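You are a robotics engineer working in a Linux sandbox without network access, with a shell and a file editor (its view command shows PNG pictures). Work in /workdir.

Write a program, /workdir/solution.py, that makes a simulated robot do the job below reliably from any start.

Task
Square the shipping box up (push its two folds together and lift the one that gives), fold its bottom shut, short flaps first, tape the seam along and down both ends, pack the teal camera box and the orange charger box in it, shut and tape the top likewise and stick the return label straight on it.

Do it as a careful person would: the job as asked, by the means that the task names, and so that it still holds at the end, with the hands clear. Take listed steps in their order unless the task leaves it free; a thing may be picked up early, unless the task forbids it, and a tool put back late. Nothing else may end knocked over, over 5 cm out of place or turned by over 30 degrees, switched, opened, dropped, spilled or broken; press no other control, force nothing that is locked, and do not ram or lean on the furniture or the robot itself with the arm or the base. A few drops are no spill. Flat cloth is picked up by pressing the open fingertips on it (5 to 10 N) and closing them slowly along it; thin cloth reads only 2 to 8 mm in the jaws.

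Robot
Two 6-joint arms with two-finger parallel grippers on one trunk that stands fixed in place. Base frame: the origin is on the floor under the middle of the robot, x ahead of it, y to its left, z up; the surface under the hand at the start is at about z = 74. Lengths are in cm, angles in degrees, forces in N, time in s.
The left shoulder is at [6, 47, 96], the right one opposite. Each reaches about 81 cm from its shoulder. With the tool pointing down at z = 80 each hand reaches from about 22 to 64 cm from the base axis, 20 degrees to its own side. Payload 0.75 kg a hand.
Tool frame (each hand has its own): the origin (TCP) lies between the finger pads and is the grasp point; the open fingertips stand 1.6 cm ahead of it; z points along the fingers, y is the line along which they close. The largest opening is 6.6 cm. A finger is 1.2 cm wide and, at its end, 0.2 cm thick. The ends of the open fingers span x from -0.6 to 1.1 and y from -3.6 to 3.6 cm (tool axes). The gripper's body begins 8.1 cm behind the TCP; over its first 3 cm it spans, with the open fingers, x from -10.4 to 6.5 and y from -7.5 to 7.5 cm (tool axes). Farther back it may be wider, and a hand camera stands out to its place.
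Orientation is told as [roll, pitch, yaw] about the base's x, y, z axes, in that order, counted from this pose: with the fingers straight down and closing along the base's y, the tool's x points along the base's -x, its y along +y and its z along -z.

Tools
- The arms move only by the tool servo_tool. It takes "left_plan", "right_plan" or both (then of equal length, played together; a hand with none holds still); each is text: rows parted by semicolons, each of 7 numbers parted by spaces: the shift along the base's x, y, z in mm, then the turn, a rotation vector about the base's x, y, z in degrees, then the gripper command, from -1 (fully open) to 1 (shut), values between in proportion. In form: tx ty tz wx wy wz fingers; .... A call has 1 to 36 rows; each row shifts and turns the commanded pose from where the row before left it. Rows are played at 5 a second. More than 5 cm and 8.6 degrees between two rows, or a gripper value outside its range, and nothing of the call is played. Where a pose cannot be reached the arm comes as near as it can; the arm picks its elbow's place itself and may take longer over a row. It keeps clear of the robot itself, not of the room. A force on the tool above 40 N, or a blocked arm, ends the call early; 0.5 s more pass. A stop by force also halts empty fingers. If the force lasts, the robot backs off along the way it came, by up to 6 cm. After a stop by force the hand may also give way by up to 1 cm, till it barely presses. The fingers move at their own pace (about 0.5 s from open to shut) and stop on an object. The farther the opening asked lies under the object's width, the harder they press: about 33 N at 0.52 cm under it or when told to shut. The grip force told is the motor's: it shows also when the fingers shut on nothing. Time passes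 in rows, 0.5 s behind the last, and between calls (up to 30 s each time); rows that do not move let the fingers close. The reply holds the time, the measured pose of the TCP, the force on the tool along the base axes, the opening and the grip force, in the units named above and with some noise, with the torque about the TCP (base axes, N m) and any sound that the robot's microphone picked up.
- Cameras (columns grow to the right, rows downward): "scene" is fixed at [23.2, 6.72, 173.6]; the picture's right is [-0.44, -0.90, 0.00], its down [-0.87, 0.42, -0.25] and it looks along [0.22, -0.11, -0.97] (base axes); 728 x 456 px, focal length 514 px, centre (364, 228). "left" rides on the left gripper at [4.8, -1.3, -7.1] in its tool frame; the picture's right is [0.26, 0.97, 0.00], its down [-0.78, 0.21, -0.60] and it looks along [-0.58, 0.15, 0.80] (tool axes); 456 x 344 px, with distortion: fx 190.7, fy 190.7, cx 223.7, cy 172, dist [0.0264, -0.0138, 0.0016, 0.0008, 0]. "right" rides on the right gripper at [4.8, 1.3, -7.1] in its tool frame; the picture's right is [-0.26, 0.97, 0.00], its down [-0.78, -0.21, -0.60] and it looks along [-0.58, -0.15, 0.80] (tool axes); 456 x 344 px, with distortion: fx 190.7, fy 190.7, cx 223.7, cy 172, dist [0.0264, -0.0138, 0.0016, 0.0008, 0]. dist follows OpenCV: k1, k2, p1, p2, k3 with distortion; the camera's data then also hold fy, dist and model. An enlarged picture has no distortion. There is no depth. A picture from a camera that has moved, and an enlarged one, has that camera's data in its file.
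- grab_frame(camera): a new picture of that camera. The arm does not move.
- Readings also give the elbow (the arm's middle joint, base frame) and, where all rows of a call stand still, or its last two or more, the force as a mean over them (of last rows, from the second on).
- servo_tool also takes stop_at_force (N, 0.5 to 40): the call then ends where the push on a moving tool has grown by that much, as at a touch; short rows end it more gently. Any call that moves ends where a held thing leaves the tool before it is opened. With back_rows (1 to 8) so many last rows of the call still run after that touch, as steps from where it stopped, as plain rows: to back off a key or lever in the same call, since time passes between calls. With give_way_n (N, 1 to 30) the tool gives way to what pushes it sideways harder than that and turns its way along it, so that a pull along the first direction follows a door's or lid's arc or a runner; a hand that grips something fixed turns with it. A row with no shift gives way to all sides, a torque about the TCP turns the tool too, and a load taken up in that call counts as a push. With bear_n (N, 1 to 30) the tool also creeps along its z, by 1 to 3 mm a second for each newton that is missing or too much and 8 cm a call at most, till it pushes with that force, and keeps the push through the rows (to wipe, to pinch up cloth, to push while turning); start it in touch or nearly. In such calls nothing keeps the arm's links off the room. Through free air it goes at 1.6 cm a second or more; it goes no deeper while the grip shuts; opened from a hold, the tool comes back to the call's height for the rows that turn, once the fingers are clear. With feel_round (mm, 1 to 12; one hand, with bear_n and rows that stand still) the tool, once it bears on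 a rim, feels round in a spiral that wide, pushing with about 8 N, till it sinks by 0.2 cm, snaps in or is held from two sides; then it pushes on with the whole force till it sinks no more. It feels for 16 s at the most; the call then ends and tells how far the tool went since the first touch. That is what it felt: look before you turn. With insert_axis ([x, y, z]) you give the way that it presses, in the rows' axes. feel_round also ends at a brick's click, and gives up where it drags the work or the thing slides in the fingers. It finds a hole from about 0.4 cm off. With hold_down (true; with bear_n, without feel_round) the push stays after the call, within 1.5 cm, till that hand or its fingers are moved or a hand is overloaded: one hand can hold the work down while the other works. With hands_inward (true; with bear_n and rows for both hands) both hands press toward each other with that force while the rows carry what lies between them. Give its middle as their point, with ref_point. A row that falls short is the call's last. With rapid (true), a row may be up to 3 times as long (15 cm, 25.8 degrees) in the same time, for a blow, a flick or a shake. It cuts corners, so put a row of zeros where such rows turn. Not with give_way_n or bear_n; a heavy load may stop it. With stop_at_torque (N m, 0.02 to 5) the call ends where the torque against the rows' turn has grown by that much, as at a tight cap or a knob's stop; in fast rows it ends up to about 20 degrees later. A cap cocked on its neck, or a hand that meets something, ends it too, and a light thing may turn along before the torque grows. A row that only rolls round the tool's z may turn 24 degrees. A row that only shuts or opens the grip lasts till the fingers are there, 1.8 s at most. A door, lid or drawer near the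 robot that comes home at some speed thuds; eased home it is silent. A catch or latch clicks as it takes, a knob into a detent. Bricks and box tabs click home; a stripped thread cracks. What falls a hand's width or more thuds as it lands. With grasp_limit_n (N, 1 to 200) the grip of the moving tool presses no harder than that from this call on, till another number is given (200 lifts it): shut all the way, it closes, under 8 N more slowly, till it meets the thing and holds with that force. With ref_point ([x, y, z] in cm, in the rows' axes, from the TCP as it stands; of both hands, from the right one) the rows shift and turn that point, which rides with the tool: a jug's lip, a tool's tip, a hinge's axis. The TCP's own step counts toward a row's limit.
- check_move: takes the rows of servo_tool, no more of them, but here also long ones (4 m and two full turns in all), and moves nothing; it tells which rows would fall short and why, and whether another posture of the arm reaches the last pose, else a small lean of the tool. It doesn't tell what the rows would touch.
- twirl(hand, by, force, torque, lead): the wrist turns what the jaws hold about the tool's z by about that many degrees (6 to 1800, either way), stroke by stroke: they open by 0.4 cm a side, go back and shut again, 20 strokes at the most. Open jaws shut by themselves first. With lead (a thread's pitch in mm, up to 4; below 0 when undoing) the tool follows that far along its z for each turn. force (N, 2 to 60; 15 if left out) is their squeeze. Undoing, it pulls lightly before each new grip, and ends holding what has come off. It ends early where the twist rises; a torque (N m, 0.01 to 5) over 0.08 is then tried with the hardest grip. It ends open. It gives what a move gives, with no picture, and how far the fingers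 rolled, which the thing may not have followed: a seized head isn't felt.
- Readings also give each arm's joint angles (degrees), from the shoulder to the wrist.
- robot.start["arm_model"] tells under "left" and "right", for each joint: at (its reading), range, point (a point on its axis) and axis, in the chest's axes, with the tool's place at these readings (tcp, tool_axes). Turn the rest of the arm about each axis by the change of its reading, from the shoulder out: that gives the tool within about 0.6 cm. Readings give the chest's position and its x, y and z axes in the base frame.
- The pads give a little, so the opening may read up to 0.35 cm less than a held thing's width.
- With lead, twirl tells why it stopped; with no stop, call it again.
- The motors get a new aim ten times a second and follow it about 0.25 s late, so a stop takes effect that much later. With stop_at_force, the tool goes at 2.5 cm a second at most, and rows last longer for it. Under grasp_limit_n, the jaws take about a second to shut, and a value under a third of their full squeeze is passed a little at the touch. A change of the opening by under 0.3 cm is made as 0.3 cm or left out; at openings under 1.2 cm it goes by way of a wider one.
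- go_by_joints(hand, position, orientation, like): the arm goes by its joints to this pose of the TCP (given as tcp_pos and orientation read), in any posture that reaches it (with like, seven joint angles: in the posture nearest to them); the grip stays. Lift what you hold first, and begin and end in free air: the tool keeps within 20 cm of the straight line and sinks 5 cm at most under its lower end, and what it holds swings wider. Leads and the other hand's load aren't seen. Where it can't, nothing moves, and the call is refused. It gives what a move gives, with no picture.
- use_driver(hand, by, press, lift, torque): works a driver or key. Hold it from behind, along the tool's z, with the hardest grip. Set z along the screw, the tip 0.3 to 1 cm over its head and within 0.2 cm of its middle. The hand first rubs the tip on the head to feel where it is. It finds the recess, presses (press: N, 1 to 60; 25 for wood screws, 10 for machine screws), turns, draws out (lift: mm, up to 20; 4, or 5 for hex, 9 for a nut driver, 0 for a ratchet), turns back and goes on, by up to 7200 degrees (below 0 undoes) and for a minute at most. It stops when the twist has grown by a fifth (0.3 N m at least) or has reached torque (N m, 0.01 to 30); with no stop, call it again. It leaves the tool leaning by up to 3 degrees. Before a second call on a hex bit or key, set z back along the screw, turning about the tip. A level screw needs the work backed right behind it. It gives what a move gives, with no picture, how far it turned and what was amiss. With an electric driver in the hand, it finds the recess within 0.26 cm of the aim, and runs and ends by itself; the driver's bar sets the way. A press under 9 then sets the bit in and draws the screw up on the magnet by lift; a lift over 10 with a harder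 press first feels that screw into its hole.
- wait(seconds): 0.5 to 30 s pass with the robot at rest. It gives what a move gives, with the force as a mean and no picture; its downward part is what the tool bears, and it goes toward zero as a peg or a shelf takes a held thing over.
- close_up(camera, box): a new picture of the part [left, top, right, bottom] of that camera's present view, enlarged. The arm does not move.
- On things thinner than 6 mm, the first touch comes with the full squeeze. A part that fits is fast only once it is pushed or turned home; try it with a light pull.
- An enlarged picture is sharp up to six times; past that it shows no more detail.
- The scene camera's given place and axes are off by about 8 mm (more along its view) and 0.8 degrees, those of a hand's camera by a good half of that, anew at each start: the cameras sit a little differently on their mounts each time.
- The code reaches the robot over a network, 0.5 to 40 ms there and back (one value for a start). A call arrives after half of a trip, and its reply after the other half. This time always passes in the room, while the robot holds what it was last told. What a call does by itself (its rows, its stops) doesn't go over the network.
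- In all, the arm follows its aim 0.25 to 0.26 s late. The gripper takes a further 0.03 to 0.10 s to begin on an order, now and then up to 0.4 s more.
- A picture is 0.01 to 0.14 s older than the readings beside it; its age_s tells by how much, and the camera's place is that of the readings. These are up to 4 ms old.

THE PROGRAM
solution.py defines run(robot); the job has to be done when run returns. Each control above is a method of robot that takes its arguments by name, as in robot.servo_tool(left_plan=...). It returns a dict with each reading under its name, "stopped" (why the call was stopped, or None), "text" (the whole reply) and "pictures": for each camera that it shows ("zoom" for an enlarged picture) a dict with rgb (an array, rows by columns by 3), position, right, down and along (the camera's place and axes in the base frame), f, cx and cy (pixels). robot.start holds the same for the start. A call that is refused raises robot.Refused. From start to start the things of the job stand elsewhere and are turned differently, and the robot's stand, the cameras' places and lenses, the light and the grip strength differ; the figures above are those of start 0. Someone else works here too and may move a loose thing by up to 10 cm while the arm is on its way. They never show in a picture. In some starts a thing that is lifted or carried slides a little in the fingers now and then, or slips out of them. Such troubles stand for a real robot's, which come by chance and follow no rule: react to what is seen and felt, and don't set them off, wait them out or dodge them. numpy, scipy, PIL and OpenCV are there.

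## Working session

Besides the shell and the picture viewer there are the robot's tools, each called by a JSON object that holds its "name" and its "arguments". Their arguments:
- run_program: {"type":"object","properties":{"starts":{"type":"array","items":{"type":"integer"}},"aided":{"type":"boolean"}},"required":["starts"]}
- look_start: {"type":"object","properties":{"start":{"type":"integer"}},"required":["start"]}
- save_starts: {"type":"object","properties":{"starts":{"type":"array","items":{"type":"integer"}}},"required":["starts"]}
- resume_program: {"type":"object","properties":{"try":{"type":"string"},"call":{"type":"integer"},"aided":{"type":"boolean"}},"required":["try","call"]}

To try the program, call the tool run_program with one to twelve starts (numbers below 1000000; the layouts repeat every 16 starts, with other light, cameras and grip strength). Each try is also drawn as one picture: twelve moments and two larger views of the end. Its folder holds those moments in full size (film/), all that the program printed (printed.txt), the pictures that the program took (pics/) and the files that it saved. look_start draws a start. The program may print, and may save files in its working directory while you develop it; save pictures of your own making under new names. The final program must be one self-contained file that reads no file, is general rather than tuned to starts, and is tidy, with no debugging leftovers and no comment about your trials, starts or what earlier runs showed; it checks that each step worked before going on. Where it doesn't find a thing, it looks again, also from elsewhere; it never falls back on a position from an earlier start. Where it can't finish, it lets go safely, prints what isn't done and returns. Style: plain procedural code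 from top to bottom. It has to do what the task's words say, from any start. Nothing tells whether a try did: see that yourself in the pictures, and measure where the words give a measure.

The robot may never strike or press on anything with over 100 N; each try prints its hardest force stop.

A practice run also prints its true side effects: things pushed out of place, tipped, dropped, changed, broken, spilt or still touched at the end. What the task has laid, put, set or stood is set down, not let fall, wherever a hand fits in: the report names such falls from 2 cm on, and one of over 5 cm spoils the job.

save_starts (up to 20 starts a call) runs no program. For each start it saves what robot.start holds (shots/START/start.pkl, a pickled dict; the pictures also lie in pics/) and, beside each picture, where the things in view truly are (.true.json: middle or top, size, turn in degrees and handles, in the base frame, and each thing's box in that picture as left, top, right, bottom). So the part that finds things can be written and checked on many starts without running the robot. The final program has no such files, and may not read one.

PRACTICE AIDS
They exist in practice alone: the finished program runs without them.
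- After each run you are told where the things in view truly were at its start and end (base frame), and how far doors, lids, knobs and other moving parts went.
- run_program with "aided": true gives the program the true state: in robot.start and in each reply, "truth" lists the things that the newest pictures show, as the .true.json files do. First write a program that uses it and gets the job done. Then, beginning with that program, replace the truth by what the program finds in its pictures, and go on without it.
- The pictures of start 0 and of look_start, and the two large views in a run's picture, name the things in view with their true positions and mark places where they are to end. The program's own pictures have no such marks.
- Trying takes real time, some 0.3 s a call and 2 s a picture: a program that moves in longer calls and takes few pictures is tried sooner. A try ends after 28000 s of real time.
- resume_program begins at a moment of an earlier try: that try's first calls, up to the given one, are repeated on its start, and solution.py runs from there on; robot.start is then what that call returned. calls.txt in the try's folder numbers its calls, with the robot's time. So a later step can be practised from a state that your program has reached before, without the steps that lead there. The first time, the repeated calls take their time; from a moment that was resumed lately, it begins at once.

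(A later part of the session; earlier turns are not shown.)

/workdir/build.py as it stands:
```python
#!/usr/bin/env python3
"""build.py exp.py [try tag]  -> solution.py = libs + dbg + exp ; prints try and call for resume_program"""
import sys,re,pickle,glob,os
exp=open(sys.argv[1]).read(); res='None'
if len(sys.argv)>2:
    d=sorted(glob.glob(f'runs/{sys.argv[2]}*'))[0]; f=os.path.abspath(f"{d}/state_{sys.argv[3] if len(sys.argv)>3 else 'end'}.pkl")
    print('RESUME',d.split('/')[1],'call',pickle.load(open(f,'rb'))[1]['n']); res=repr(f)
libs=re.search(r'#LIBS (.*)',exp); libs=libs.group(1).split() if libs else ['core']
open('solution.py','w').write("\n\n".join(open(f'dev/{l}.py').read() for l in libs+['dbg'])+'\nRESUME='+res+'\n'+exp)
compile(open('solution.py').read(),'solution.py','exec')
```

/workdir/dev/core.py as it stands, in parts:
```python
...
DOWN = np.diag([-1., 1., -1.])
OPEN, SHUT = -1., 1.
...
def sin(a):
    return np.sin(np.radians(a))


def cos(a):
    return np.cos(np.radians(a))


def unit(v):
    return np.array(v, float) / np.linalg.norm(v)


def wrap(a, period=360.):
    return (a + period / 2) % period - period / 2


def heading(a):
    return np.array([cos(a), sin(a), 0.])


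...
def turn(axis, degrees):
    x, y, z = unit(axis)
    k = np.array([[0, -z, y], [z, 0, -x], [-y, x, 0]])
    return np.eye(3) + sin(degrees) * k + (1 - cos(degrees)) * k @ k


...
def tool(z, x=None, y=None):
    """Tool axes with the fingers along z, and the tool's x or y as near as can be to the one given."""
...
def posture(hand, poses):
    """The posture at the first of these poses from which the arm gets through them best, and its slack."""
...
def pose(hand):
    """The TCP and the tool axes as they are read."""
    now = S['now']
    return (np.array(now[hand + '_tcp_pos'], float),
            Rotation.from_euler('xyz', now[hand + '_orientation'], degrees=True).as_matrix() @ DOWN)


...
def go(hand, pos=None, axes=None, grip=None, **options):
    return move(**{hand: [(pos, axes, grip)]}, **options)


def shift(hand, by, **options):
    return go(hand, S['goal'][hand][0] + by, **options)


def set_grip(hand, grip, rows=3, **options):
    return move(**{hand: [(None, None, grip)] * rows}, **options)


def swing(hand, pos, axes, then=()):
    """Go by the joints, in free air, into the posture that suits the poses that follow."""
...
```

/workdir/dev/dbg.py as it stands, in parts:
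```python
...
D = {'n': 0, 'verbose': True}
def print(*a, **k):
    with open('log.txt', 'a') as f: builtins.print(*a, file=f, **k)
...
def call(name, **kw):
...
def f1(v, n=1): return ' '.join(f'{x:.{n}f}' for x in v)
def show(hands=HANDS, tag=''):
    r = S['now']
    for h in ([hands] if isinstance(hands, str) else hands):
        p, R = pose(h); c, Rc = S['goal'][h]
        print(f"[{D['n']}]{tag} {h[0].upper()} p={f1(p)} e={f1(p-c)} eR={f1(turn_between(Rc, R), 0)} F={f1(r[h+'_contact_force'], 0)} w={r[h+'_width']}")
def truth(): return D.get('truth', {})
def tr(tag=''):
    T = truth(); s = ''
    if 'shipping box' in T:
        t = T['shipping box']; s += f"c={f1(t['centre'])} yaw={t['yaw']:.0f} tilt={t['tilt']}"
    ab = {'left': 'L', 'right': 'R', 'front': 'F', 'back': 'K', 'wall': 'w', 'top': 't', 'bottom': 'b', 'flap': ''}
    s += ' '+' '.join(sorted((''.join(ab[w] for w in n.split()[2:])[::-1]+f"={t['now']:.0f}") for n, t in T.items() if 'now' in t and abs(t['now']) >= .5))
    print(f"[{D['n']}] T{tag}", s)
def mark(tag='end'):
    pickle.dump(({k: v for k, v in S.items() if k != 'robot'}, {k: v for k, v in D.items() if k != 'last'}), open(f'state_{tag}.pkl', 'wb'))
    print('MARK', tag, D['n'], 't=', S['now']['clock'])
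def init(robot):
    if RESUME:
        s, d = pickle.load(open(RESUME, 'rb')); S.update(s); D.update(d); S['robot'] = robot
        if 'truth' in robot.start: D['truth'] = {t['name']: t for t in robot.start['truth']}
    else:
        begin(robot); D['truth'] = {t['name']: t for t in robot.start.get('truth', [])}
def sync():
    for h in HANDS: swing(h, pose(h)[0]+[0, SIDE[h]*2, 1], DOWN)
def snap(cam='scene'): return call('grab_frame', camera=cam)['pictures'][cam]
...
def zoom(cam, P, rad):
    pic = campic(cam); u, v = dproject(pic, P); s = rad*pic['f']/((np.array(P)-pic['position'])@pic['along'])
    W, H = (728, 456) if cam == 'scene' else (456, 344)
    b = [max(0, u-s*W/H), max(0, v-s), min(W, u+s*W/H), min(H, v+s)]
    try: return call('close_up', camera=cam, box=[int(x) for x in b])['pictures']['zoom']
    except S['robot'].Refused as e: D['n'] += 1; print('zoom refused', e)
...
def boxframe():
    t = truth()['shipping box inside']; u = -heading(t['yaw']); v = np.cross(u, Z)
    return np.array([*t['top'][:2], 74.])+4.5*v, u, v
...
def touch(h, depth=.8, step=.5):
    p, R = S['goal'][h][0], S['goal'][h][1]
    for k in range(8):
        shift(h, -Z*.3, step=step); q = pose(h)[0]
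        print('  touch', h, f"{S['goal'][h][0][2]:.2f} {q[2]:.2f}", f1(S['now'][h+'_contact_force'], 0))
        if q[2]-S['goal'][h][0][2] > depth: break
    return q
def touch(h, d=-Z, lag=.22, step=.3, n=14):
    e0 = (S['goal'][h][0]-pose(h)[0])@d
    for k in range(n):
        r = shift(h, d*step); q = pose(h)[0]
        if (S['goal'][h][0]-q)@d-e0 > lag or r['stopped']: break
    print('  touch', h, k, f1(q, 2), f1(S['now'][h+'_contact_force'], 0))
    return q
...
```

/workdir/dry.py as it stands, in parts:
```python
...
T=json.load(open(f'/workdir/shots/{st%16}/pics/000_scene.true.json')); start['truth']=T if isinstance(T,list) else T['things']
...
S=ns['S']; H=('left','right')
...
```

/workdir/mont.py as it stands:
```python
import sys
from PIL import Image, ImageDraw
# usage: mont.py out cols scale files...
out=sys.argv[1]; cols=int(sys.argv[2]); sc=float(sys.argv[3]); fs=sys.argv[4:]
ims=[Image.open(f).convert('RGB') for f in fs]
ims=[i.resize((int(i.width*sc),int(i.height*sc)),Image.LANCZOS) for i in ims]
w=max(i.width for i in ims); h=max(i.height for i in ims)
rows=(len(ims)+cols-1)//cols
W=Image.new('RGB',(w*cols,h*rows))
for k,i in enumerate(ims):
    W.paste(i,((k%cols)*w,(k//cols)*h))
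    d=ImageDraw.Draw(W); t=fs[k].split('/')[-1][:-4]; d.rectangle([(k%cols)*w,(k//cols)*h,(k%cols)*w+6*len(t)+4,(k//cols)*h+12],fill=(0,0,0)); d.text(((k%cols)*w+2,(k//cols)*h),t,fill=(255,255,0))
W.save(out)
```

{"name": "run_program", "arguments": {"starts": [3], "aided": true}}

```text
start 3: the program ran to its end; ended at 34 s after 37 calls; force stops 0; side effects: parcel left is still touched; parcel back bottom is still touched; parcel front bottom is still touched; picture: runs/023_start3/film.png
truly, at the start (base frame, cm): shipping box middle [41.5, 0.0, 74.2], turned -70.0 degrees; teal camera box middle [47.2, 26.9, 76.1], turned -158.0 degrees; shipping box inside top [37.3, -1.5, 82.3], turned -70.0 degrees; orange charger box middle [33.0, 24.6, 75.7], turned 14.0 degrees; return label middle [61.4, 30.5, 81.5], turned -112.0 degrees; shipping box left bottom flap middle [32.3, -0.1, 74.8], turned to 0.0 degrees (shut 90.0, open 0.0); shipping box front bottom flap middle [32.9, -3.1, 74.2], turned to 0.0 degrees (shut 90.0, open 0.0); shipping box left wall middle [40.5, 2.8, 74.8], turned to 2.0 degrees (shut 90.0, open 0.0); shipping box back bottom flap middle [38.3, -18.2, 75.1], turned to 0.0 degrees (shut 90.0, open 0.0); shipping box back wall middle [46.9, -15.1, 75.1], turned to 178.0 degrees (shut 90.0, open 0.0); shipping box left top flap middle [48.7, 5.8, 74.8], turned to 0.0 degrees (shut 90.0, open 0.0); shipping box front top flap middle [50.1, 3.0, 74.2], turned to 0.0 degrees (shut 90.0, open 0.0); shipping box back top flap middle [55.5, -12.0, 75.1], turned to 0.0 degrees (shut 90.0, open 0.0); label feeder middle [63.8, 29.5, 77.7], turned -112.0 degrees
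truly, at the end (base frame, cm): shipping box middle [44.0, 1.0, 74.2], turned -58.0 degrees; teal camera box middle [47.2, 26.9, 76.1], turned -158.0 degrees; shipping box inside top [40.2, -1.4, 82.3], turned -58.0 degrees; orange charger box middle [33.0, 24.6, 75.7], turned 14.0 degrees; return label middle [61.4, 30.5, 81.5], turned -112.0 degrees; shipping box left wall middle [42.4, 3.6, 74.9], turned to 2.5 degrees (shut 90.0, open 0.0); shipping box back bottom flap middle [44.9, -17.3, 75.9], turned to -9.5 degrees (shut 90.0, open 0.0); shipping box front bottom flap middle [36.3, -3.8, 74.2], turned to 0.0 degrees (shut 90.0, open 0.0); shipping box left bottom flap middle [35.0, -1.1, 74.9], turned to 0.0 degrees (shut 90.0, open 0.0); shipping box right bottom flap middle [46.7, -19.7, 74.5], turned to -0.1 degrees (shut 90.0, open 0.0); shipping box left top flap middle [49.8, 8.2, 74.9], turned to 0.0 degrees (shut 90.0, open 0.0); shipping box back wall middle [52.5, -12.5, 75.3], turned to 177.5 degrees (shut 90.0, open 0.0); shipping box front top flap middle [51.8, 5.9, 74.2], turned to 0.1 degrees (shut 90.0, open 0.0); shipping box back top flap middle [60.3, -7.6, 75.4], turned to -1.5 degrees (shut 90.0, open 0.0); label feeder middle [63.8, 29.5, 77.7], turned -112.0 degrees; red tape gun middle [49.7, -45.2, 76.9], turned 17.0 degrees
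truly, parts that move: shipping box left bottom flap turns from 90 (shut) to 0 (open) degrees: 0 at the start, 0 to 0 on the way, 0 at the end; shipping box front bottom flap turns from 90 (shut) to 0 (open) degrees: 0 at the start, 0 to 0.1 on the way, 0 at the end; shipping box left wall turns from 90 (shut) to 0 (open) degrees: 2 at the start, 2 to 2.5 on the way, 2.5 at the end; shipping box back bottom flap turns from 90 (shut) to 0 (open) degrees: 0 at the start, -9.5 to 0 on the way, -9.5 at the end; shipping box back wall turns from 90 (shut) to 0 (open) degrees: 178 at the start, 177.5 to 178 on the way, 177.5 at the end; shipping box left top flap turns from 90 (shut) to 0 (open) degrees: 0 at the start, 0 to 0 on the way, 0 at the end; shipping box front top flap turns from 90 (shut) to 0 (open) degrees: 0 at the start, 0 to 0.1 on the way, 0.1 at the end; shipping box back top flap turns from 90 (shut) to 0 (open) degrees: 0 at the start, -1.5 to 0 on the way, -1.5 at the end
```

```bash
cd /workdir && sed -i 's/^d=/rm -f \/workdir\/pics\/m.png; d=/' m; ./l 023 260; ./m 023 3 0.7
```

```text
== 023_start3
(array([ 58.59,   3.78, 131.86, -96.34,  30.94,  31.97]), np.float64(34.17938094137527))
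[5] L p=38.6 7.9 81.8 e=-0.1 -0.0 0.2 eR=-0 -0 0 F=-6 8 2 w=0.0
[5] R p=36.5 -16.8 85.8 e=0.1 -0.1 0.2 eR=0 -0 -0 F=2 1 4 w=6.6
[6] L p=38.4 7.9 76.9 e=-0.2 -0.1 0.1 eR=-0 0 0 F=0 -1 4 w=0.0
[6] R p=36.6 -16.6 80.4 e=0.1 0.1 0.3 eR=0 -0 -0 F=-3 -4 6 w=6.6
[9] press L p=38.5 7.8 76.5 e=-0.1 -0.2 0.9 eR=-1 -0 -0 F=-8 10 17 w=0.0
  touch right 5 33.41 -17.81 77.55 -4 -7 15
[19] R p=33.6 -17.7 78.0 e=0.2 0.1 0.2 eR=0 -0 -0 F=-2 -4 6 w=6.6
[27] press R p=35.5 -16.9 77.9 e=-0.1 0.1 0.1 eR=-0 -0 0 F=-7 -6 7 w=6.6
[27] T c=41.8 -0.3 74.2 yaw=-70 tilt=0 bK=-2 wK=178 wL=2
[29] R p=35.5 -17.1 78.1 e=-0.1 -0.1 -0.3 eR=-0 0 -0 F=3 6 -12 w=6.6
[29] T c=41.8 -0.3 74.2 yaw=-70 tilt=0 bK=-3 wK=178 wL=2
[30] R p=36.0 -17.1 78.6 e=-0.2 -0.3 -0.6 eR=-1 0 -0 F=-4 -4 -12 w=6.6
[30] T c=42.0 -0.3 74.2 yaw=-69 tilt=0 bK=-6 wK=178 wL=2
[31] R p=37.5 -16.7 79.0 e=-0.0 -0.4 -0.2 eR=-0 0 -0 F=-7 -8 4 w=6.6
[31] T c=42.6 0.0 74.3 yaw=-66 tilt=1 bK=-8 wK=178 wL=2
[32] R p=39.0 -16.1 78.6 e=0.0 -0.3 -0.1 eR=-0 0 -0 F=-5 -7 4 w=6.6
[32] T c=43.2 0.4 74.3 yaw=-63 tilt=0 bK=-7 wK=178 wL=2
[33] R p=40.2 -15.4 78.0 e=-0.1 -0.1 -0.1 eR=-0 0 0 F=-6 -7 5 w=6.6
[33] T c=43.6 0.7 74.2 yaw=-60 tilt=0 bK=-6 wK=178 wL=2
[34] R p=41.4 -14.6 77.8 e=-0.4 0.2 0.1 eR=-0 -0 1 F=-11 -8 8 w=6.6
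[34] T c=43.8 0.8 74.2 yaw=-59 tilt=0 bK=-8 tK=-1 wK=178 wL=2
[35] R p=42.4 -14.2 77.8 e=-0.4 0.3 0.1 eR=-1 0 1 F=-10 -8 7 w=6.6
[35] T c=44.0 1.0 74.2 yaw=-58 tilt=0 bK=-10 tK=-2 wK=178 wL=2
MARK end 37 t= 33.7
```

View /workdir/pics/m.png

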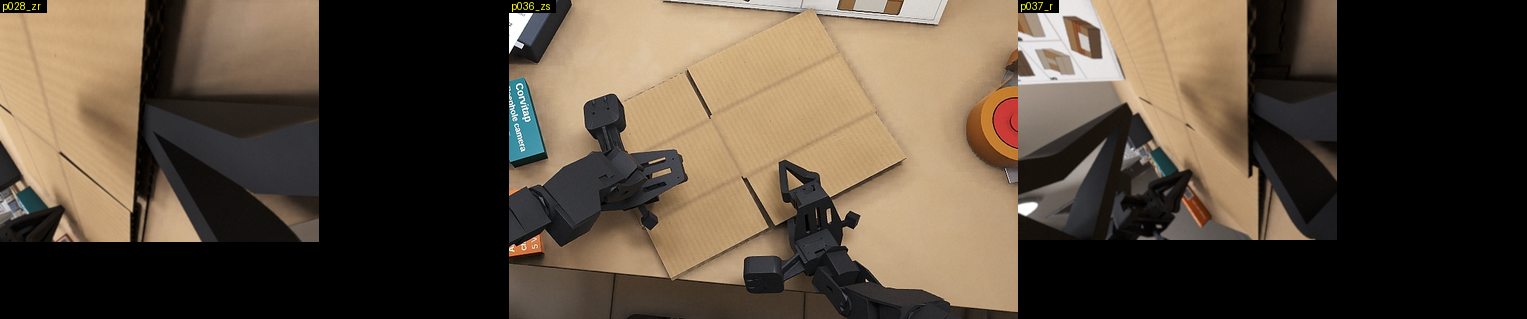

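```bash
cd /workdir && for d in runs/00[2-5]*; do echo $d; ls $d $d/pics | tr '\n' ' '; echo; done | cut -c1-700
```

```text
runs/002_start8
runs/002_start8: calls.txt film film.png pics printed.txt solution.py  runs/002_start8/pics: 000_left.json 000_left.png 000_right.json 000_right.png 000_scene.json 000_scene.png 002_scene.json 002_scene.png 003_zoom.json 003_zoom.png 004_zoom.json 004_zoom.png 005_zoom.json 005_zoom.png 006_zoom.json 006_zoom.png 
runs/003_start8
runs/003_start8: calls.txt film film.png pics printed.txt solution.py  runs/003_start8/pics: 000_left.json 000_left.png 000_right.json 000_right.png 000_scene.json 000_scene.png 003_right.json 003_right.png 004_zoom.json 004_zoom.png 005_zoom.json 005_zoom.png 006_zoom.json 006_zoom.png 007_zoom.json 007_zoom.png 010_right.json 010_right.png 012_right.json 012_right.png 013_zoom.json 013_zoom.png 014_zoom.json 014_zoom.png 017_right.json 017_right.png 018_zoom.json 018_zoom.png 019_zoom.json 019_zoom.png 021_right.json 021_right.png 022_zoom.json 022_zoom.png 023_zoom.json 023_zoom.png 027_right.json 027_right.png 028_zoom.json 028_zoom.png 029_zoom.json 029_zoom.png 
runs/004_start8
runs/004_start8: calls.txt film film.png p003_r.json p003_r.png p004_zr.json p004_zr.png p006_r.json p006_r.png p009_zs.json p009_zs.png pics printed.txt solution.py  runs/004_start8/pics: 000_left.json 000_left.png 000_right.json 000_right.png 000_scene.json 000_scene.png 004_right.json 004_right.png 005_zoom.json 005_zoom.png 007_right.json 007_right.png 011_zoom.json 011_zoom.png 
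runs/005_start10
runs/005_start10: calls.txt film film.png p008_zs.json p008_zs.png p009_zs.json p009_zs.png p015_zs.json p015_zs.png p018_zs.json p018_zs.png p022_zs.json p022_zs.png pics printed.txt solution.py  runs/005_start10/pics: 000_left.json 000_left.png 000_right.json 000_right.png 000_scene.json 000_scene.png 009_zoom.json 009_zoom.png 010_zoom.json 010_zoom.png 017_zoom.json 017_zoom.png 021_zoom.json 021_zoom.png 026_zoom.json 026_zoom.png 
```

```bash
cd /workdir && python3 mont.py pics/m.png 2 0.95 runs/002_start8/pics/00[3-6]_zoom.png; python3 mont.py pics/m2.png 3 1 runs/003_start8/pics/0{04,05,13,14,18,19,22,23,28}_zoom.png
```

```text
(no output)
```

View /workdir/pics/m.png

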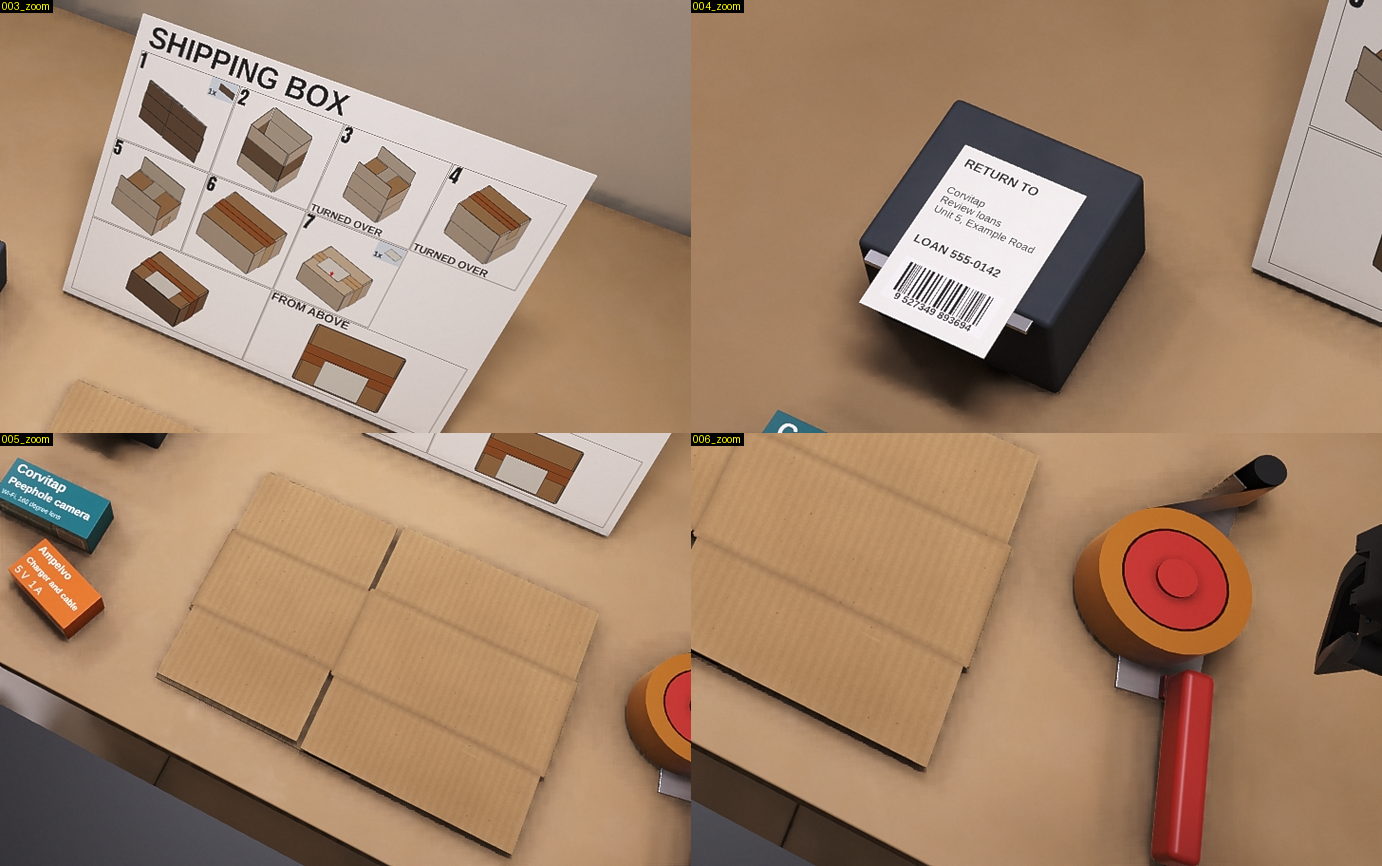

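View /workdir/pics/m2.png

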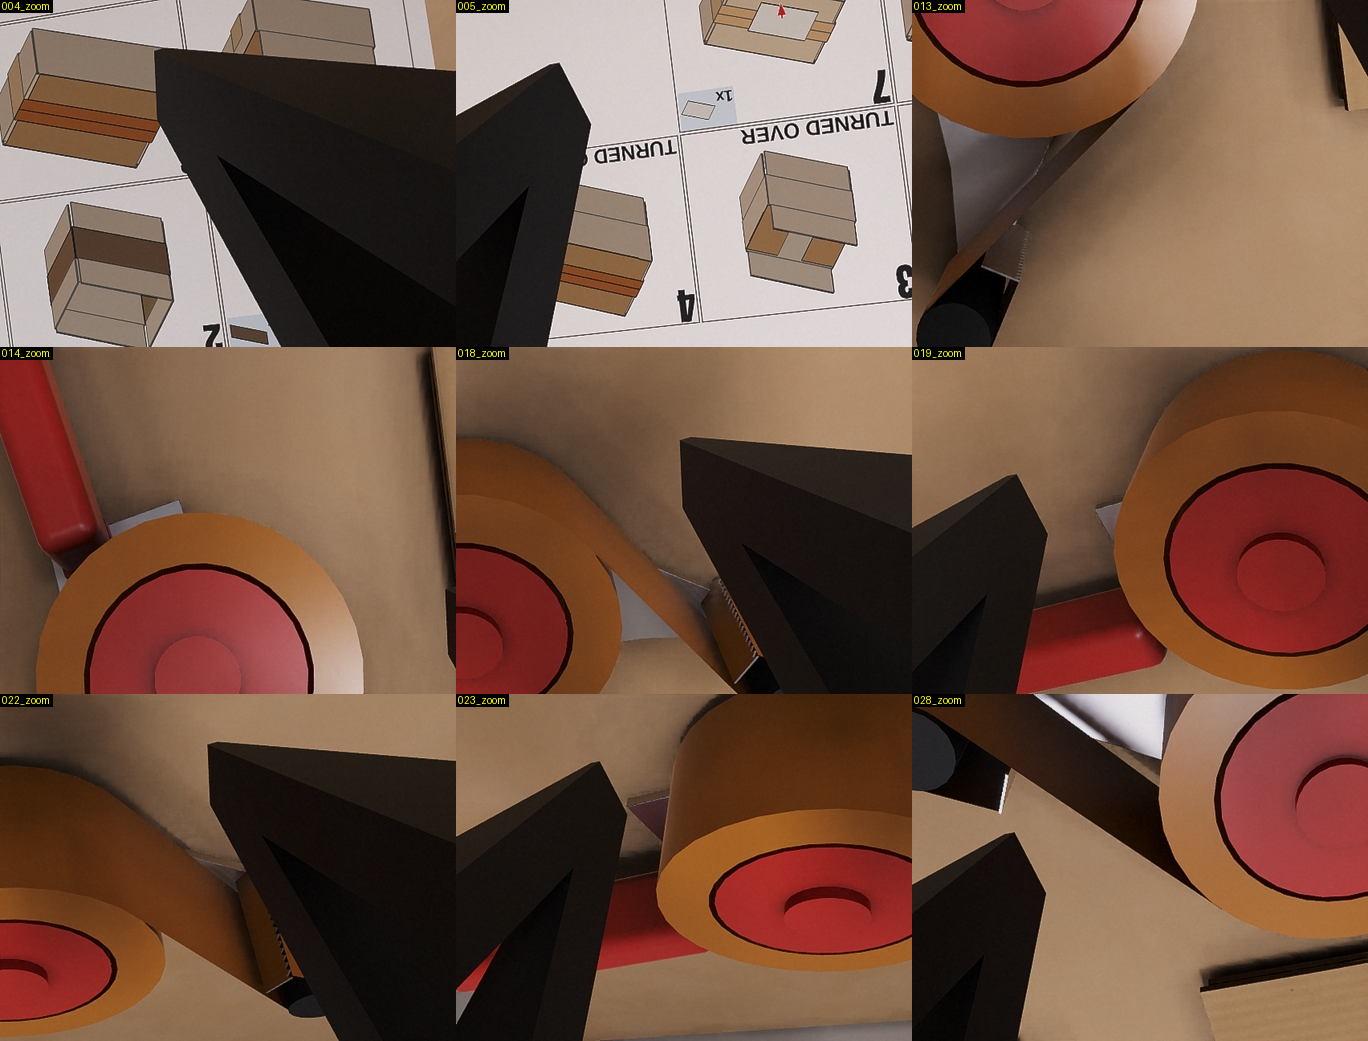

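```bash
cd /workdir && cat > dev/e9.py <<'E'
def exp(robot):
    init(robot); sync()
    g=np.array([49.7,-45.2,76.9]); a=heading(17); b=np.cross(Z,a)
    go('left',np.array([36,20,100.]),DOWN)
    # camera straight down
    R=turn(Z,17)@tool(-Z*cos(20)+X*sin(20),y=Y)
    for k,(P,r) in enumerate(((g+a*12-b*3,5),(g+a*2,9),(g-a*6,9))):
        go('right',P+Z*(13 if k==0 else 17)-R@[4.8,1.3,-7.1]+b*(1 if k else -1)+Z*2,R); show('right'); zoom('right',P,r)
    R=tool(-Z,x=-a); G=g-a*5.6-b*1.7
    go('right',G+Z*8,R,OPEN); go('right',G-Z*.6,step=1.5); show('right'); snap('right')
    set_grip('right',SHUT,5); show('right')
    shift('right',Z*6,step=1); show('right'); print(truth().get('red tape gun')); snap('right')
    shift('right',Z*14,step=2); print(truth().get('red tape gun'))
    Rt=lambda psi: tool(Y,x=-X*cos(psi)+Z*sin(psi))
    go('right',np.array([34,-14,104.]),Rt(45),step=2.5,twist=5); show('right'); print(truth().get('red tape gun')); snap('right')
    mark()
E
python3 build.py dev/e9.py && python3 dry.py 3
```

```text
None
None
None
MARK end 18 t= 23.999999999999964

dry t= 24
```

{"name": "run_program", "arguments": {"starts": [3], "aided": true}}

```text
start 3: the program ran to its end; ended at 23 s after 18 calls; force stops 0; side effects: tape gun is still touched; picture: runs/024_start3/film.png
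truly, at the start (base frame, cm): shipping box middle [41.5, 0.0, 74.2], turned -70.0 degrees; teal camera box middle [47.2, 26.9, 76.1], turned -158.0 degrees; shipping box inside top [37.3, -1.5, 82.3], turned -70.0 degrees; orange charger box middle [33.0, 24.6, 75.7], turned 14.0 degrees; return label middle [61.4, 30.5, 81.5], turned -112.0 degrees; shipping box left bottom flap middle [32.3, -0.1, 74.8], turned to 0.0 degrees (shut 90.0, open 0.0); shipping box front bottom flap middle [32.9, -3.1, 74.2], turned to 0.0 degrees (shut 90.0, open 0.0); shipping box left wall middle [40.5, 2.8, 74.8], turned to 2.0 degrees (shut 90.0, open 0.0); shipping box back bottom flap middle [38.3, -18.2, 75.1], turned to 0.0 degrees (shut 90.0, open 0.0); shipping box back wall middle [46.9, -15.1, 75.1], turned to 178.0 degrees (shut 90.0, open 0.0); shipping box left top flap middle [48.7, 5.8, 74.8], turned to 0.0 degrees (shut 90.0, open 0.0); shipping box front top flap middle [50.1, 3.0, 74.2], turned to 0.0 degrees (shut 90.0, open 0.0); shipping box back top flap middle [55.5, -12.0, 75.1], turned to 0.0 degrees (shut 90.0, open 0.0); label feeder middle [63.8, 29.5, 77.7], turned -112.0 degrees
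truly, at the end (base frame, cm): shipping box middle [41.5, 0.0, 74.2], turned -70.0 degrees; teal camera box middle [47.2, 26.9, 76.1], turned -158.0 degrees; shipping box inside top [37.3, -1.5, 82.3], turned -70.0 degrees; orange charger box middle [33.0, 24.6, 75.7], turned 14.0 degrees; return label middle [61.4, 30.5, 81.5], turned -112.0 degrees; red tape gun middle [35.8, -9.1, 99.1], turned 53.0 degrees; shipping box back bottom flap middle [38.3, -18.2, 75.1], turned to 0.0 degrees (shut 90.0, open 0.0); shipping box front bottom flap middle [32.9, -3.1, 74.2], turned to 0.0 degrees (shut 90.0, open 0.0); shipping box left bottom flap middle [32.3, -0.1, 74.8], turned to 0.0 degrees (shut 90.0, open 0.0); shipping box left wall middle [40.5, 2.8, 74.8], turned to 2.0 degrees (shut 90.0, open 0.0); shipping box back wall middle [46.9, -15.1, 75.1], turned to 178.0 degrees (shut 90.0, open 0.0); shipping box left top flap middle [48.7, 5.8, 74.8], turned to 0.0 degrees (shut 90.0, open 0.0); shipping box front top flap middle [50.1, 3.0, 74.2], turned to 0.0 degrees (shut 90.0, open 0.0); shipping box back top flap middle [55.5, -12.0, 75.1], turned to 0.0 degrees (shut 90.0, open 0.0); label feeder middle [63.8, 29.5, 77.7], turned -112.0 degrees; shipping box right top flap middle [56.1, -15.0, 74.5], turned to -0.0 degrees (shut 90.0, open 0.0)
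truly, parts that move: shipping box left bottom flap turns from 90 (shut) to 0 (open) degrees: 0 at the start, 0 to 0 on the way, 0 at the end; shipping box front bottom flap turns from 90 (shut) to 0 (open) degrees: 0 at the start, 0 to 0 on the way, 0 at the end; shipping box left wall turns from 90 (shut) to 0 (open) degrees: 2 at the start, 2 to 2 on the way, 2 at the end; shipping box back bottom flap turns from 90 (shut) to 0 (open) degrees: 0 at the start, 0 to 0 on the way, 0 at the end; shipping box back wall turns from 90 (shut) to 0 (open) degrees: 178 at the start, 178 to 178 on the way, 178 at the end; shipping box left top flap turns from 90 (shut) to 0 (open) degrees: 0 at the start, 0 to 0 on the way, 0 at the end; shipping box front top flap turns from 90 (shut) to 0 (open) degrees: 0 at the start, 0 to 0 on the way, 0 at the end; shipping box back top flap turns from 90 (shut) to 0 (open) degrees: 0 at the start, 0 to 0 on the way, 0 at the end
```

```bash
cd /workdir && ./l 024 260; ./m 024 3 1
```

```text
== 024_start3
[4] R p=69.3 -45.2 87.2 e=-0.1 -0.4 0.3 eR=-0 -0 -1 F=-20 0 -2 w=6.6
zoom refused -7 is not a number from 0 to 344
[6] R p=58.4 -42.8 90.5 e=0.0 0.0 -0.3 eR=0 0 0 F=13 1 -1 w=6.6
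[8] R p=50.7 -45.2 90.6 e=0.0 -0.0 -0.3 eR=0 0 0 F=12 0 -2 w=6.6
[11] R p=44.7 -48.5 76.3 e=-0.2 -0.0 0.0 eR=-0 0 -0 F=2 1 4 w=6.6
[13] R p=44.6 -48.6 76.2 e=-0.2 -0.1 -0.1 eR=-0 0 -1 F=1 -1 5 w=2.25
[14] R p=44.4 -48.7 81.7 e=-0.4 -0.2 -0.6 eR=-0 1 -0 F=1 -0 -11 w=2.18
{'name': 'red tape gun', 'centre': [49.4, -44.9, 80.5], 'size': [30.7, 12.5, 5.8], 'yaw': 21.0, 'tilt': 17, 'foot_top_z': [72.9, 88.0], 'handles': [[41.6, -49.7, 83.2]]}
{'name': 'red tape gun', 'centre': [49.1, -46.0, 91.7], 'size': [30.7, 12.5, 5.8], 'yaw': 15.0, 'tilt': 41, 'foot_top_z': [78.9, 104.5], 'handles': [[42.9, -49.5, 98.0]]}
[17] R p=33.6 -14.0 103.5 e=-0.4 0.0 -0.5 eR=-1 2 1 F=1 -1 1 w=2.17
{'name': 'red tape gun', 'centre': [35.8, -9.1, 99.1], 'size': [30.7, 12.5, 5.8], 'yaw': 53.0, 'tilt': 112, 'foot_top_z': [84.0, 114.1], 'handles': [[30.1, -15.1, 103.8]]}
MARK end 18 t= 22.8
```

View /workdir/pics/m.png

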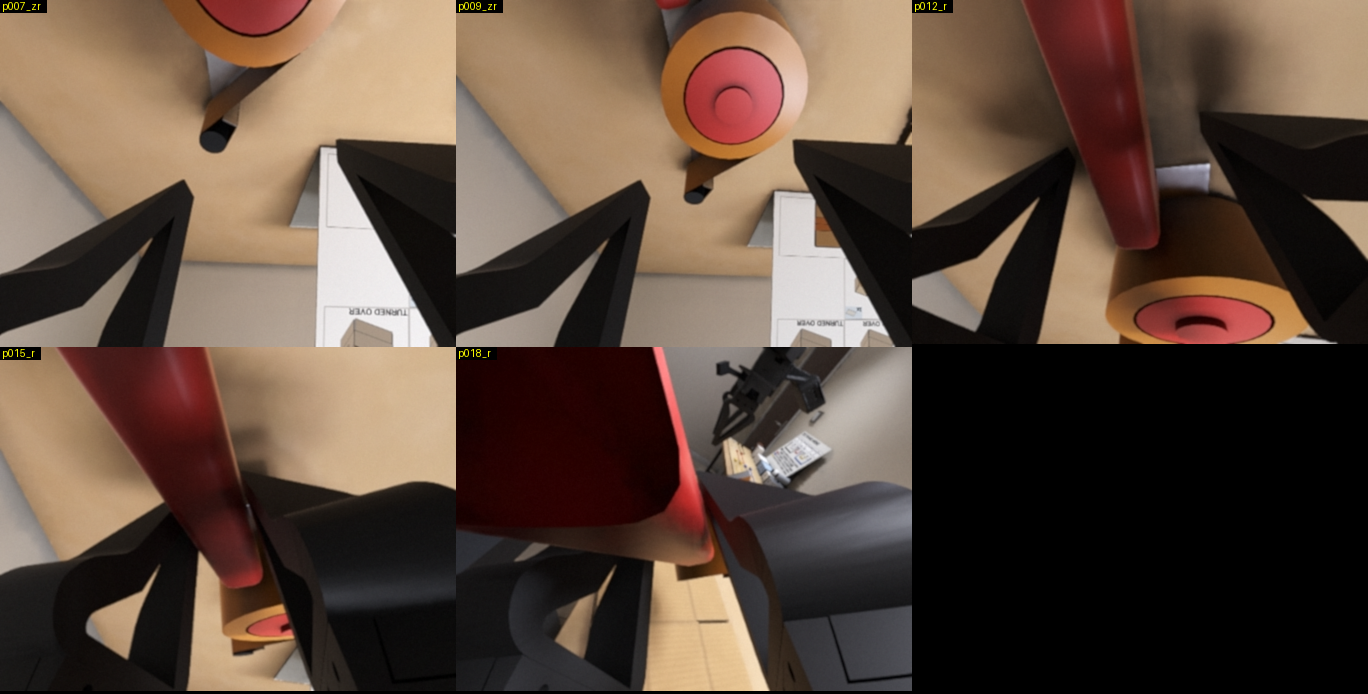

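```bash
cd /workdir && cat >> dev/dbg.py <<'E'
def gun(tag=''):
    t = truth().get('red tape gun')
    if not t: print('no gun'); return
    p, R = pose('right'); c = np.array(t['centre']); h = np.array(t['handles'][0])
    print(f"[{D['n']}] GUN{tag} c={f1(c)} yaw={t['yaw']} tilt={t['tilt']} in tool: h={f1(R.T@(h-p))} c-h={f1(R.T@(c-h))} w={S['now']['right_width']} g={S['now']['right_grasp_force']}")
E
cat > dev/e9.py <<'E'
def exp(robot):
    init(robot); sync()
    g=np.array([49.7,-45.2,76.9]); a=heading(17); b=np.cross(Z,a)
    go('left',np.array([36,20,100.]),DOWN)
    R=tool(-Z,x=-a); G=g-a*9.3-b*1.7
    go('right',G+Z*8,R,OPEN); go('right',G-Z*.2,step=1.5); show('right'); gun()
    set_grip('right',SHUT,6,grasp_limit_n=8); show('right'); gun()
    for k in range(4):
        shift('right',Z*6+a*2,step=1); gun()
    shift('right',Z*6,step=1); gun()
    call('wait',seconds=2); gun()
    set_grip('right',SHUT,6,grasp_limit_n=200); gun(); snap('right')
    go('right',np.array([36,-18,108.]),tool(-Z,x=-X),step=2.5); gun(); zoom('scene',[36,-18,95],22)
    mark('held')
    for psi in (60,30,0,60):
        go('right',None,tool(Y*cos(psi)-Z*sin(psi),x=-X),twist=4); gun(psi); show('right')
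    for psi in (60,30,10,90):
        go('right',np.array([32,-22,108.]),tool(X*cos(psi)-Z*sin(psi),y=Y),twist=4); call('wait',seconds=2); gun(psi)
    mark()
E
python3 build.py dev/e9.py && python3 dry.py 3 | grep -v "no gun"
```

```text
MARK held 16 t= 27.899999999999956
MARK end 28 t= 56.500000000000135

dry t= 57
```

{"name": "run_program", "arguments": {"starts": [3], "aided": true}}

```text
start 3: the program ran to its end; ended at 62 s after 28 calls; force stops 0; side effects: tape gun is still touched; picture: runs/025_start3/film.png
truly, at the start (base frame, cm): shipping box middle [41.5, 0.0, 74.2], turned -70.0 degrees; teal camera box middle [47.2, 26.9, 76.1], turned -158.0 degrees; shipping box inside top [37.3, -1.5, 82.3], turned -70.0 degrees; orange charger box middle [33.0, 24.6, 75.7], turned 14.0 degrees; return label middle [61.4, 30.5, 81.5], turned -112.0 degrees; shipping box left bottom flap middle [32.3, -0.1, 74.8], turned to 0.0 degrees (shut 90.0, open 0.0); shipping box front bottom flap middle [32.9, -3.1, 74.2], turned to 0.0 degrees (shut 90.0, open 0.0); shipping box left wall middle [40.5, 2.8, 74.8], turned to 2.0 degrees (shut 90.0, open 0.0); shipping box back bottom flap middle [38.3, -18.2, 75.1], turned to 0.0 degrees (shut 90.0, open 0.0); shipping box back wall middle [46.9, -15.1, 75.1], turned to 178.0 degrees (shut 90.0, open 0.0); shipping box left top flap middle [48.7, 5.8, 74.8], turned to 0.0 degrees (shut 90.0, open 0.0); shipping box front top flap middle [50.1, 3.0, 74.2], turned to 0.0 degrees (shut 90.0, open 0.0); shipping box back top flap middle [55.5, -12.0, 75.1], turned to 0.0 degrees (shut 90.0, open 0.0); label feeder middle [63.8, 29.5, 77.7], turned -112.0 degrees
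truly, at the end (base frame, cm): shipping box middle [41.5, 0.0, 74.2], turned -70.0 degrees; teal camera box middle [47.2, 26.9, 76.1], turned -158.0 degrees; shipping box inside top [37.3, -1.5, 82.3], turned -70.0 degrees; orange charger box middle [33.0, 24.6, 75.7], turned 14.0 degrees; return label middle [61.4, 30.5, 81.5], turned -112.0 degrees; red tape gun middle [28.5, -21.6, 96.4], turned -170.0 degrees; shipping box left wall middle [40.5, 2.8, 74.8], turned to 2.0 degrees (shut 90.0, open 0.0); shipping box left top flap middle [48.7, 5.8, 74.8], turned to 0.0 degrees (shut 90.0, open 0.0); shipping box left bottom flap middle [32.3, -0.1, 74.8], turned to 0.0 degrees (shut 90.0, open 0.0); shipping box back bottom flap middle [38.3, -18.2, 75.1], turned to 0.0 degrees (shut 90.0, open 0.0); shipping box front top flap middle [50.1, 3.0, 74.2], turned to 0.0 degrees (shut 90.0, open 0.0); shipping box front bottom flap middle [32.9, -3.1, 74.2], turned to 0.0 degrees (shut 90.0, open 0.0); shipping box back wall middle [46.9, -15.1, 75.1], turned to 178.0 degrees (shut 90.0, open 0.0); label feeder middle [63.8, 29.5, 77.7], turned -112.0 degrees; shipping box back top flap middle [55.5, -12.0, 75.1], turned to 0.0 degrees (shut 90.0, open 0.0)
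truly, parts that move: shipping box left bottom flap turns from 90 (shut) to 0 (open) degrees: 0 at the start, 0 to 0 on the way, 0 at the end; shipping box front bottom flap turns from 90 (shut) to 0 (open) degrees: 0 at the start, 0 to 0 on the way, 0 at the end; shipping box left wall turns from 90 (shut) to 0 (open) degrees: 2 at the start, 2 to 2 on the way, 2 at the end; shipping box back bottom flap turns from 90 (shut) to 0 (open) degrees: 0 at the start, 0 to 0 on the way, 0 at the end; shipping box back wall turns from 90 (shut) to 0 (open) degrees: 178 at the start, 178 to 178 on the way, 178 at the end; shipping box left top flap turns from 90 (shut) to 0 (open) degrees: 0 at the start, 0 to 0 on the way, 0 at the end; shipping box front top flap turns from 90 (shut) to 0 (open) degrees: 0 at the start, 0 to 0 on the way, 0 at the end; shipping box back top flap turns from 90 (shut) to 0 (open) degrees: 0 at the start, 0 to 0 on the way, 0 at the end
```

```bash
cd /workdir && ./l 025 260; ./m 025 3 .9
```

```text
== 025_start3
[5] R p=41.1 -49.5 76.7 e=-0.2 -0.0 -0.0 eR=0 -0 0 F=1 -0 5 w=6.6
[5] GUN c=49.7 -45.2 76.9 yaw=17.0 tilt=0 in tool: h=-0.2 -0.0 -0.2 c-h=-9.3 1.7 0.0 w=6.6 g=0.1
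[6] R p=41.0 -49.7 76.5 e=-0.3 -0.1 -0.2 eR=0 0 -0 F=2 -0 5 w=2.36
[6] GUN c=49.7 -45.2 76.9 yaw=16.0 tilt=0 in tool: h=-0.2 0.1 -0.4 c-h=-9.4 1.6 -0.0 w=2.36 g=7.9
[7] GUN c=51.2 -44.2 79.6 yaw=19.0 tilt=19 in tool: h=-0.4 0.2 -0.1 c-h=-8.9 2.1 2.6 w=2.32 g=6.2
[8] GUN c=52.5 -43.9 83.0 yaw=19.0 tilt=33 in tool: h=-0.6 -0.0 0.1 c-h=-7.9 1.9 5.0 w=2.33 g=6.9
[9] GUN c=53.0 -44.6 86.1 yaw=14.0 tilt=51 in tool: h=-0.9 -0.2 0.6 c-h=-6.0 1.3 7.3 w=2.35 g=6.2
[10] GUN c=48.6 -47.2 88.6 yaw=-110.0 tilt=96 in tool: h=-0.8 -0.5 2.4 c-h=1.0 0.4 9.4 w=2.22 g=8.7
[11] GUN c=48.6 -46.7 94.6 yaw=-119.0 tilt=96 in tool: h=-0.8 -0.5 2.5 c-h=0.8 0.8 9.4 w=2.19 g=7.6
[12] GUN c=48.6 -46.7 94.6 yaw=-120.0 tilt=96 in tool: h=-0.9 -0.4 2.4 c-h=1.0 0.7 9.5 w=2.19 g=7.9
[13] GUN c=48.6 -46.7 94.6 yaw=-119.0 tilt=96 in tool: h=-0.8 -0.5 2.4 c-h=0.9 0.8 9.5 w=2.17 g=29.8
[15] GUN c=37.3 -17.4 95.8 yaw=-96.0 tilt=91 in tool: h=-1.6 -0.5 2.5 c-h=0.0 0.9 9.4 w=2.17 g=30.2
MARK held 16 t= 30.2
[17] GUN60 c=36.6 -12.1 96.0 yaw=98.0 tilt=92 in tool: h=-1.1 -0.9 3.2 c-h=0.5 0.8 9.4 w=2.17 g=29.7
[17] R p=36.2 -18.1 107.2 e=0.2 -0.1 -0.8 eR=-1 1 -0 F=12 8 -1 w=2.17
[18] GUN30 c=34.7 -7.3 99.6 yaw=98.0 tilt=92 in tool: h=0.2 -1.5 3.8 c-h=1.0 0.6 9.5 w=2.17 g=30.2
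[18] R p=36.1 -18.1 107.2 e=0.1 -0.1 -0.8 eR=-1 0 0 F=8 4 -3 w=2.17
[19] GUN0 c=32.6 -4.8 106.0 yaw=100.0 tilt=90 in tool: h=1.5 -1.9 3.9 c-h=1.5 0.7 9.4 w=2.17 g=29.9
[19] R p=35.7 -18.0 107.4 e=-0.3 0.0 -0.6 eR=-1 0 1 F=0 1 1 w=2.17
[20] GUN60 c=36.3 -12.2 96.4 yaw=98.0 tilt=92 in tool: h=-1.1 -0.9 3.2 c-h=0.5 0.5 9.5 w=2.17 g=29.2
[20] R p=35.9 -18.1 107.6 e=-0.1 -0.1 -0.4 eR=-1 1 0 F=-7 -6 -9 w=2.17
[22] GUN60 c=38.0 -20.7 97.3 yaw=-9.0 tilt=69 in tool: h=-1.9 0.1 2.5 c-h=1.2 1.3 9.3 w=2.17 g=29.4
[24] GUN30 c=37.3 -19.4 97.9 yaw=-7.0 tilt=73 in tool: h=-1.1 1.3 2.6 c-h=6.3 1.6 6.9 w=2.17 g=30.2
[26] GUN10 c=37.1 -18.4 98.7 yaw=0.0 tilt=72 in tool: h=-0.6 2.1 2.3 c-h=8.2 1.8 4.4 w=2.17 g=30.5
[28] GUN90 c=28.5 -21.6 96.4 yaw=-170.0 tilt=118 in tool: h=-0.9 -0.6 3.1 c-h=4.4 1.0 8.4 w=2.17 g=28.9
MARK end 28 t= 61.7
```

View /workdir/pics/m.png

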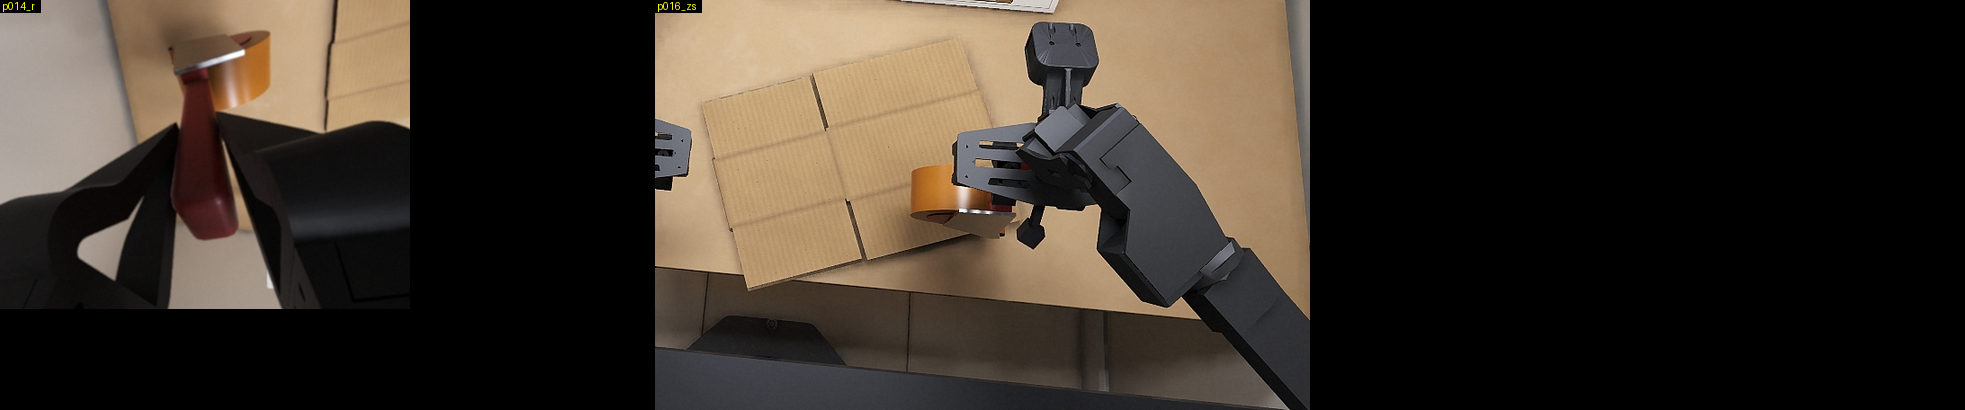

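```bash
cd /workdir && cat >> dev/dbg.py <<'E'
def look_pose(h, eye, target, rolls=range(0, 360, 20)):
    s = 1 if h == 'right' else -1
    C = tool([-.58, -.15*s, .8], x=[-.26*s, .97, 0]); best = None
    for r in rolls:
        d = unit(np.array(target)-eye); R = turn(d, r)@tool(d, y=Z)@C.T
        p = eye-R@[4.8, 1.3*s, -7.1]; q, sl = posture(h, [(p, R)])
        low = min((p+R@k)[2] for k in ([-10.4, 0, -8], [6.5, 0, -8], [0, 7.5, -8], [0, -7.5, -8], [0, 3.6, 1.6], [0, -3.6, 1.6]))
        sc = min(sl, 15)+min(low-78, 0)*5-abs(wrap(r))*.03
        if best is None or sc > best[0]: best = (sc, p, R)
    return best[1:]
E
cat > dev/e10.py <<'E'
def exp(robot):
    init(robot)
    c,u,v=boxframe(); m=-u
    Rg=lambda psi: tool(-m*cos(psi)-Z*sin(psi),y=-m*sin(psi)+Z*cos(psi))
    ROL=np.array([-.8,-4.,25.3])
    at=lambda P,psi:(P-Rg(psi)@ROL,Rg(psi))
    P=c-u*6-v*3+Z*(1.25+1.3)
    go('right',*at(P+Z*4,60),step=2.5,twist=4); gun(); show('right')
    swing('left',*look_pose('left',np.array([29,12,89.]),P+m*3+Z*3))
    zoom('left',P+Z*3,7)
    q=touch('right',lag=.5,n=20); gun(); zoom('left',P+Z*2,6)
    for k in range(4):
        shift('right',m*4,step=1); show('right'); tr(); gun()
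        if k%2: zoom('left',P+m*(4*k)+Z*2,8)
    mark('rolled')
    shift('right',Z*4,step=1); show('right'); tr(); zoom('left',P+m*12+Z*3,9); zoom('scene',P+m*8,18)
    mark()
E
python3 build.py dev/e10.py 025 held && python3 dry.py 3 | grep -v "no gun"
```

```text
RESUME 025_start3 call 16
  !![17] right fast (0, array([27., 23., 68., 34., 86.,  3.]))
MARK rolled 46 t= 23.49999999999998
  !![47] right LIMIT (3, None)
MARK end 49 t= 24.799999999999976

dry t= 25
```

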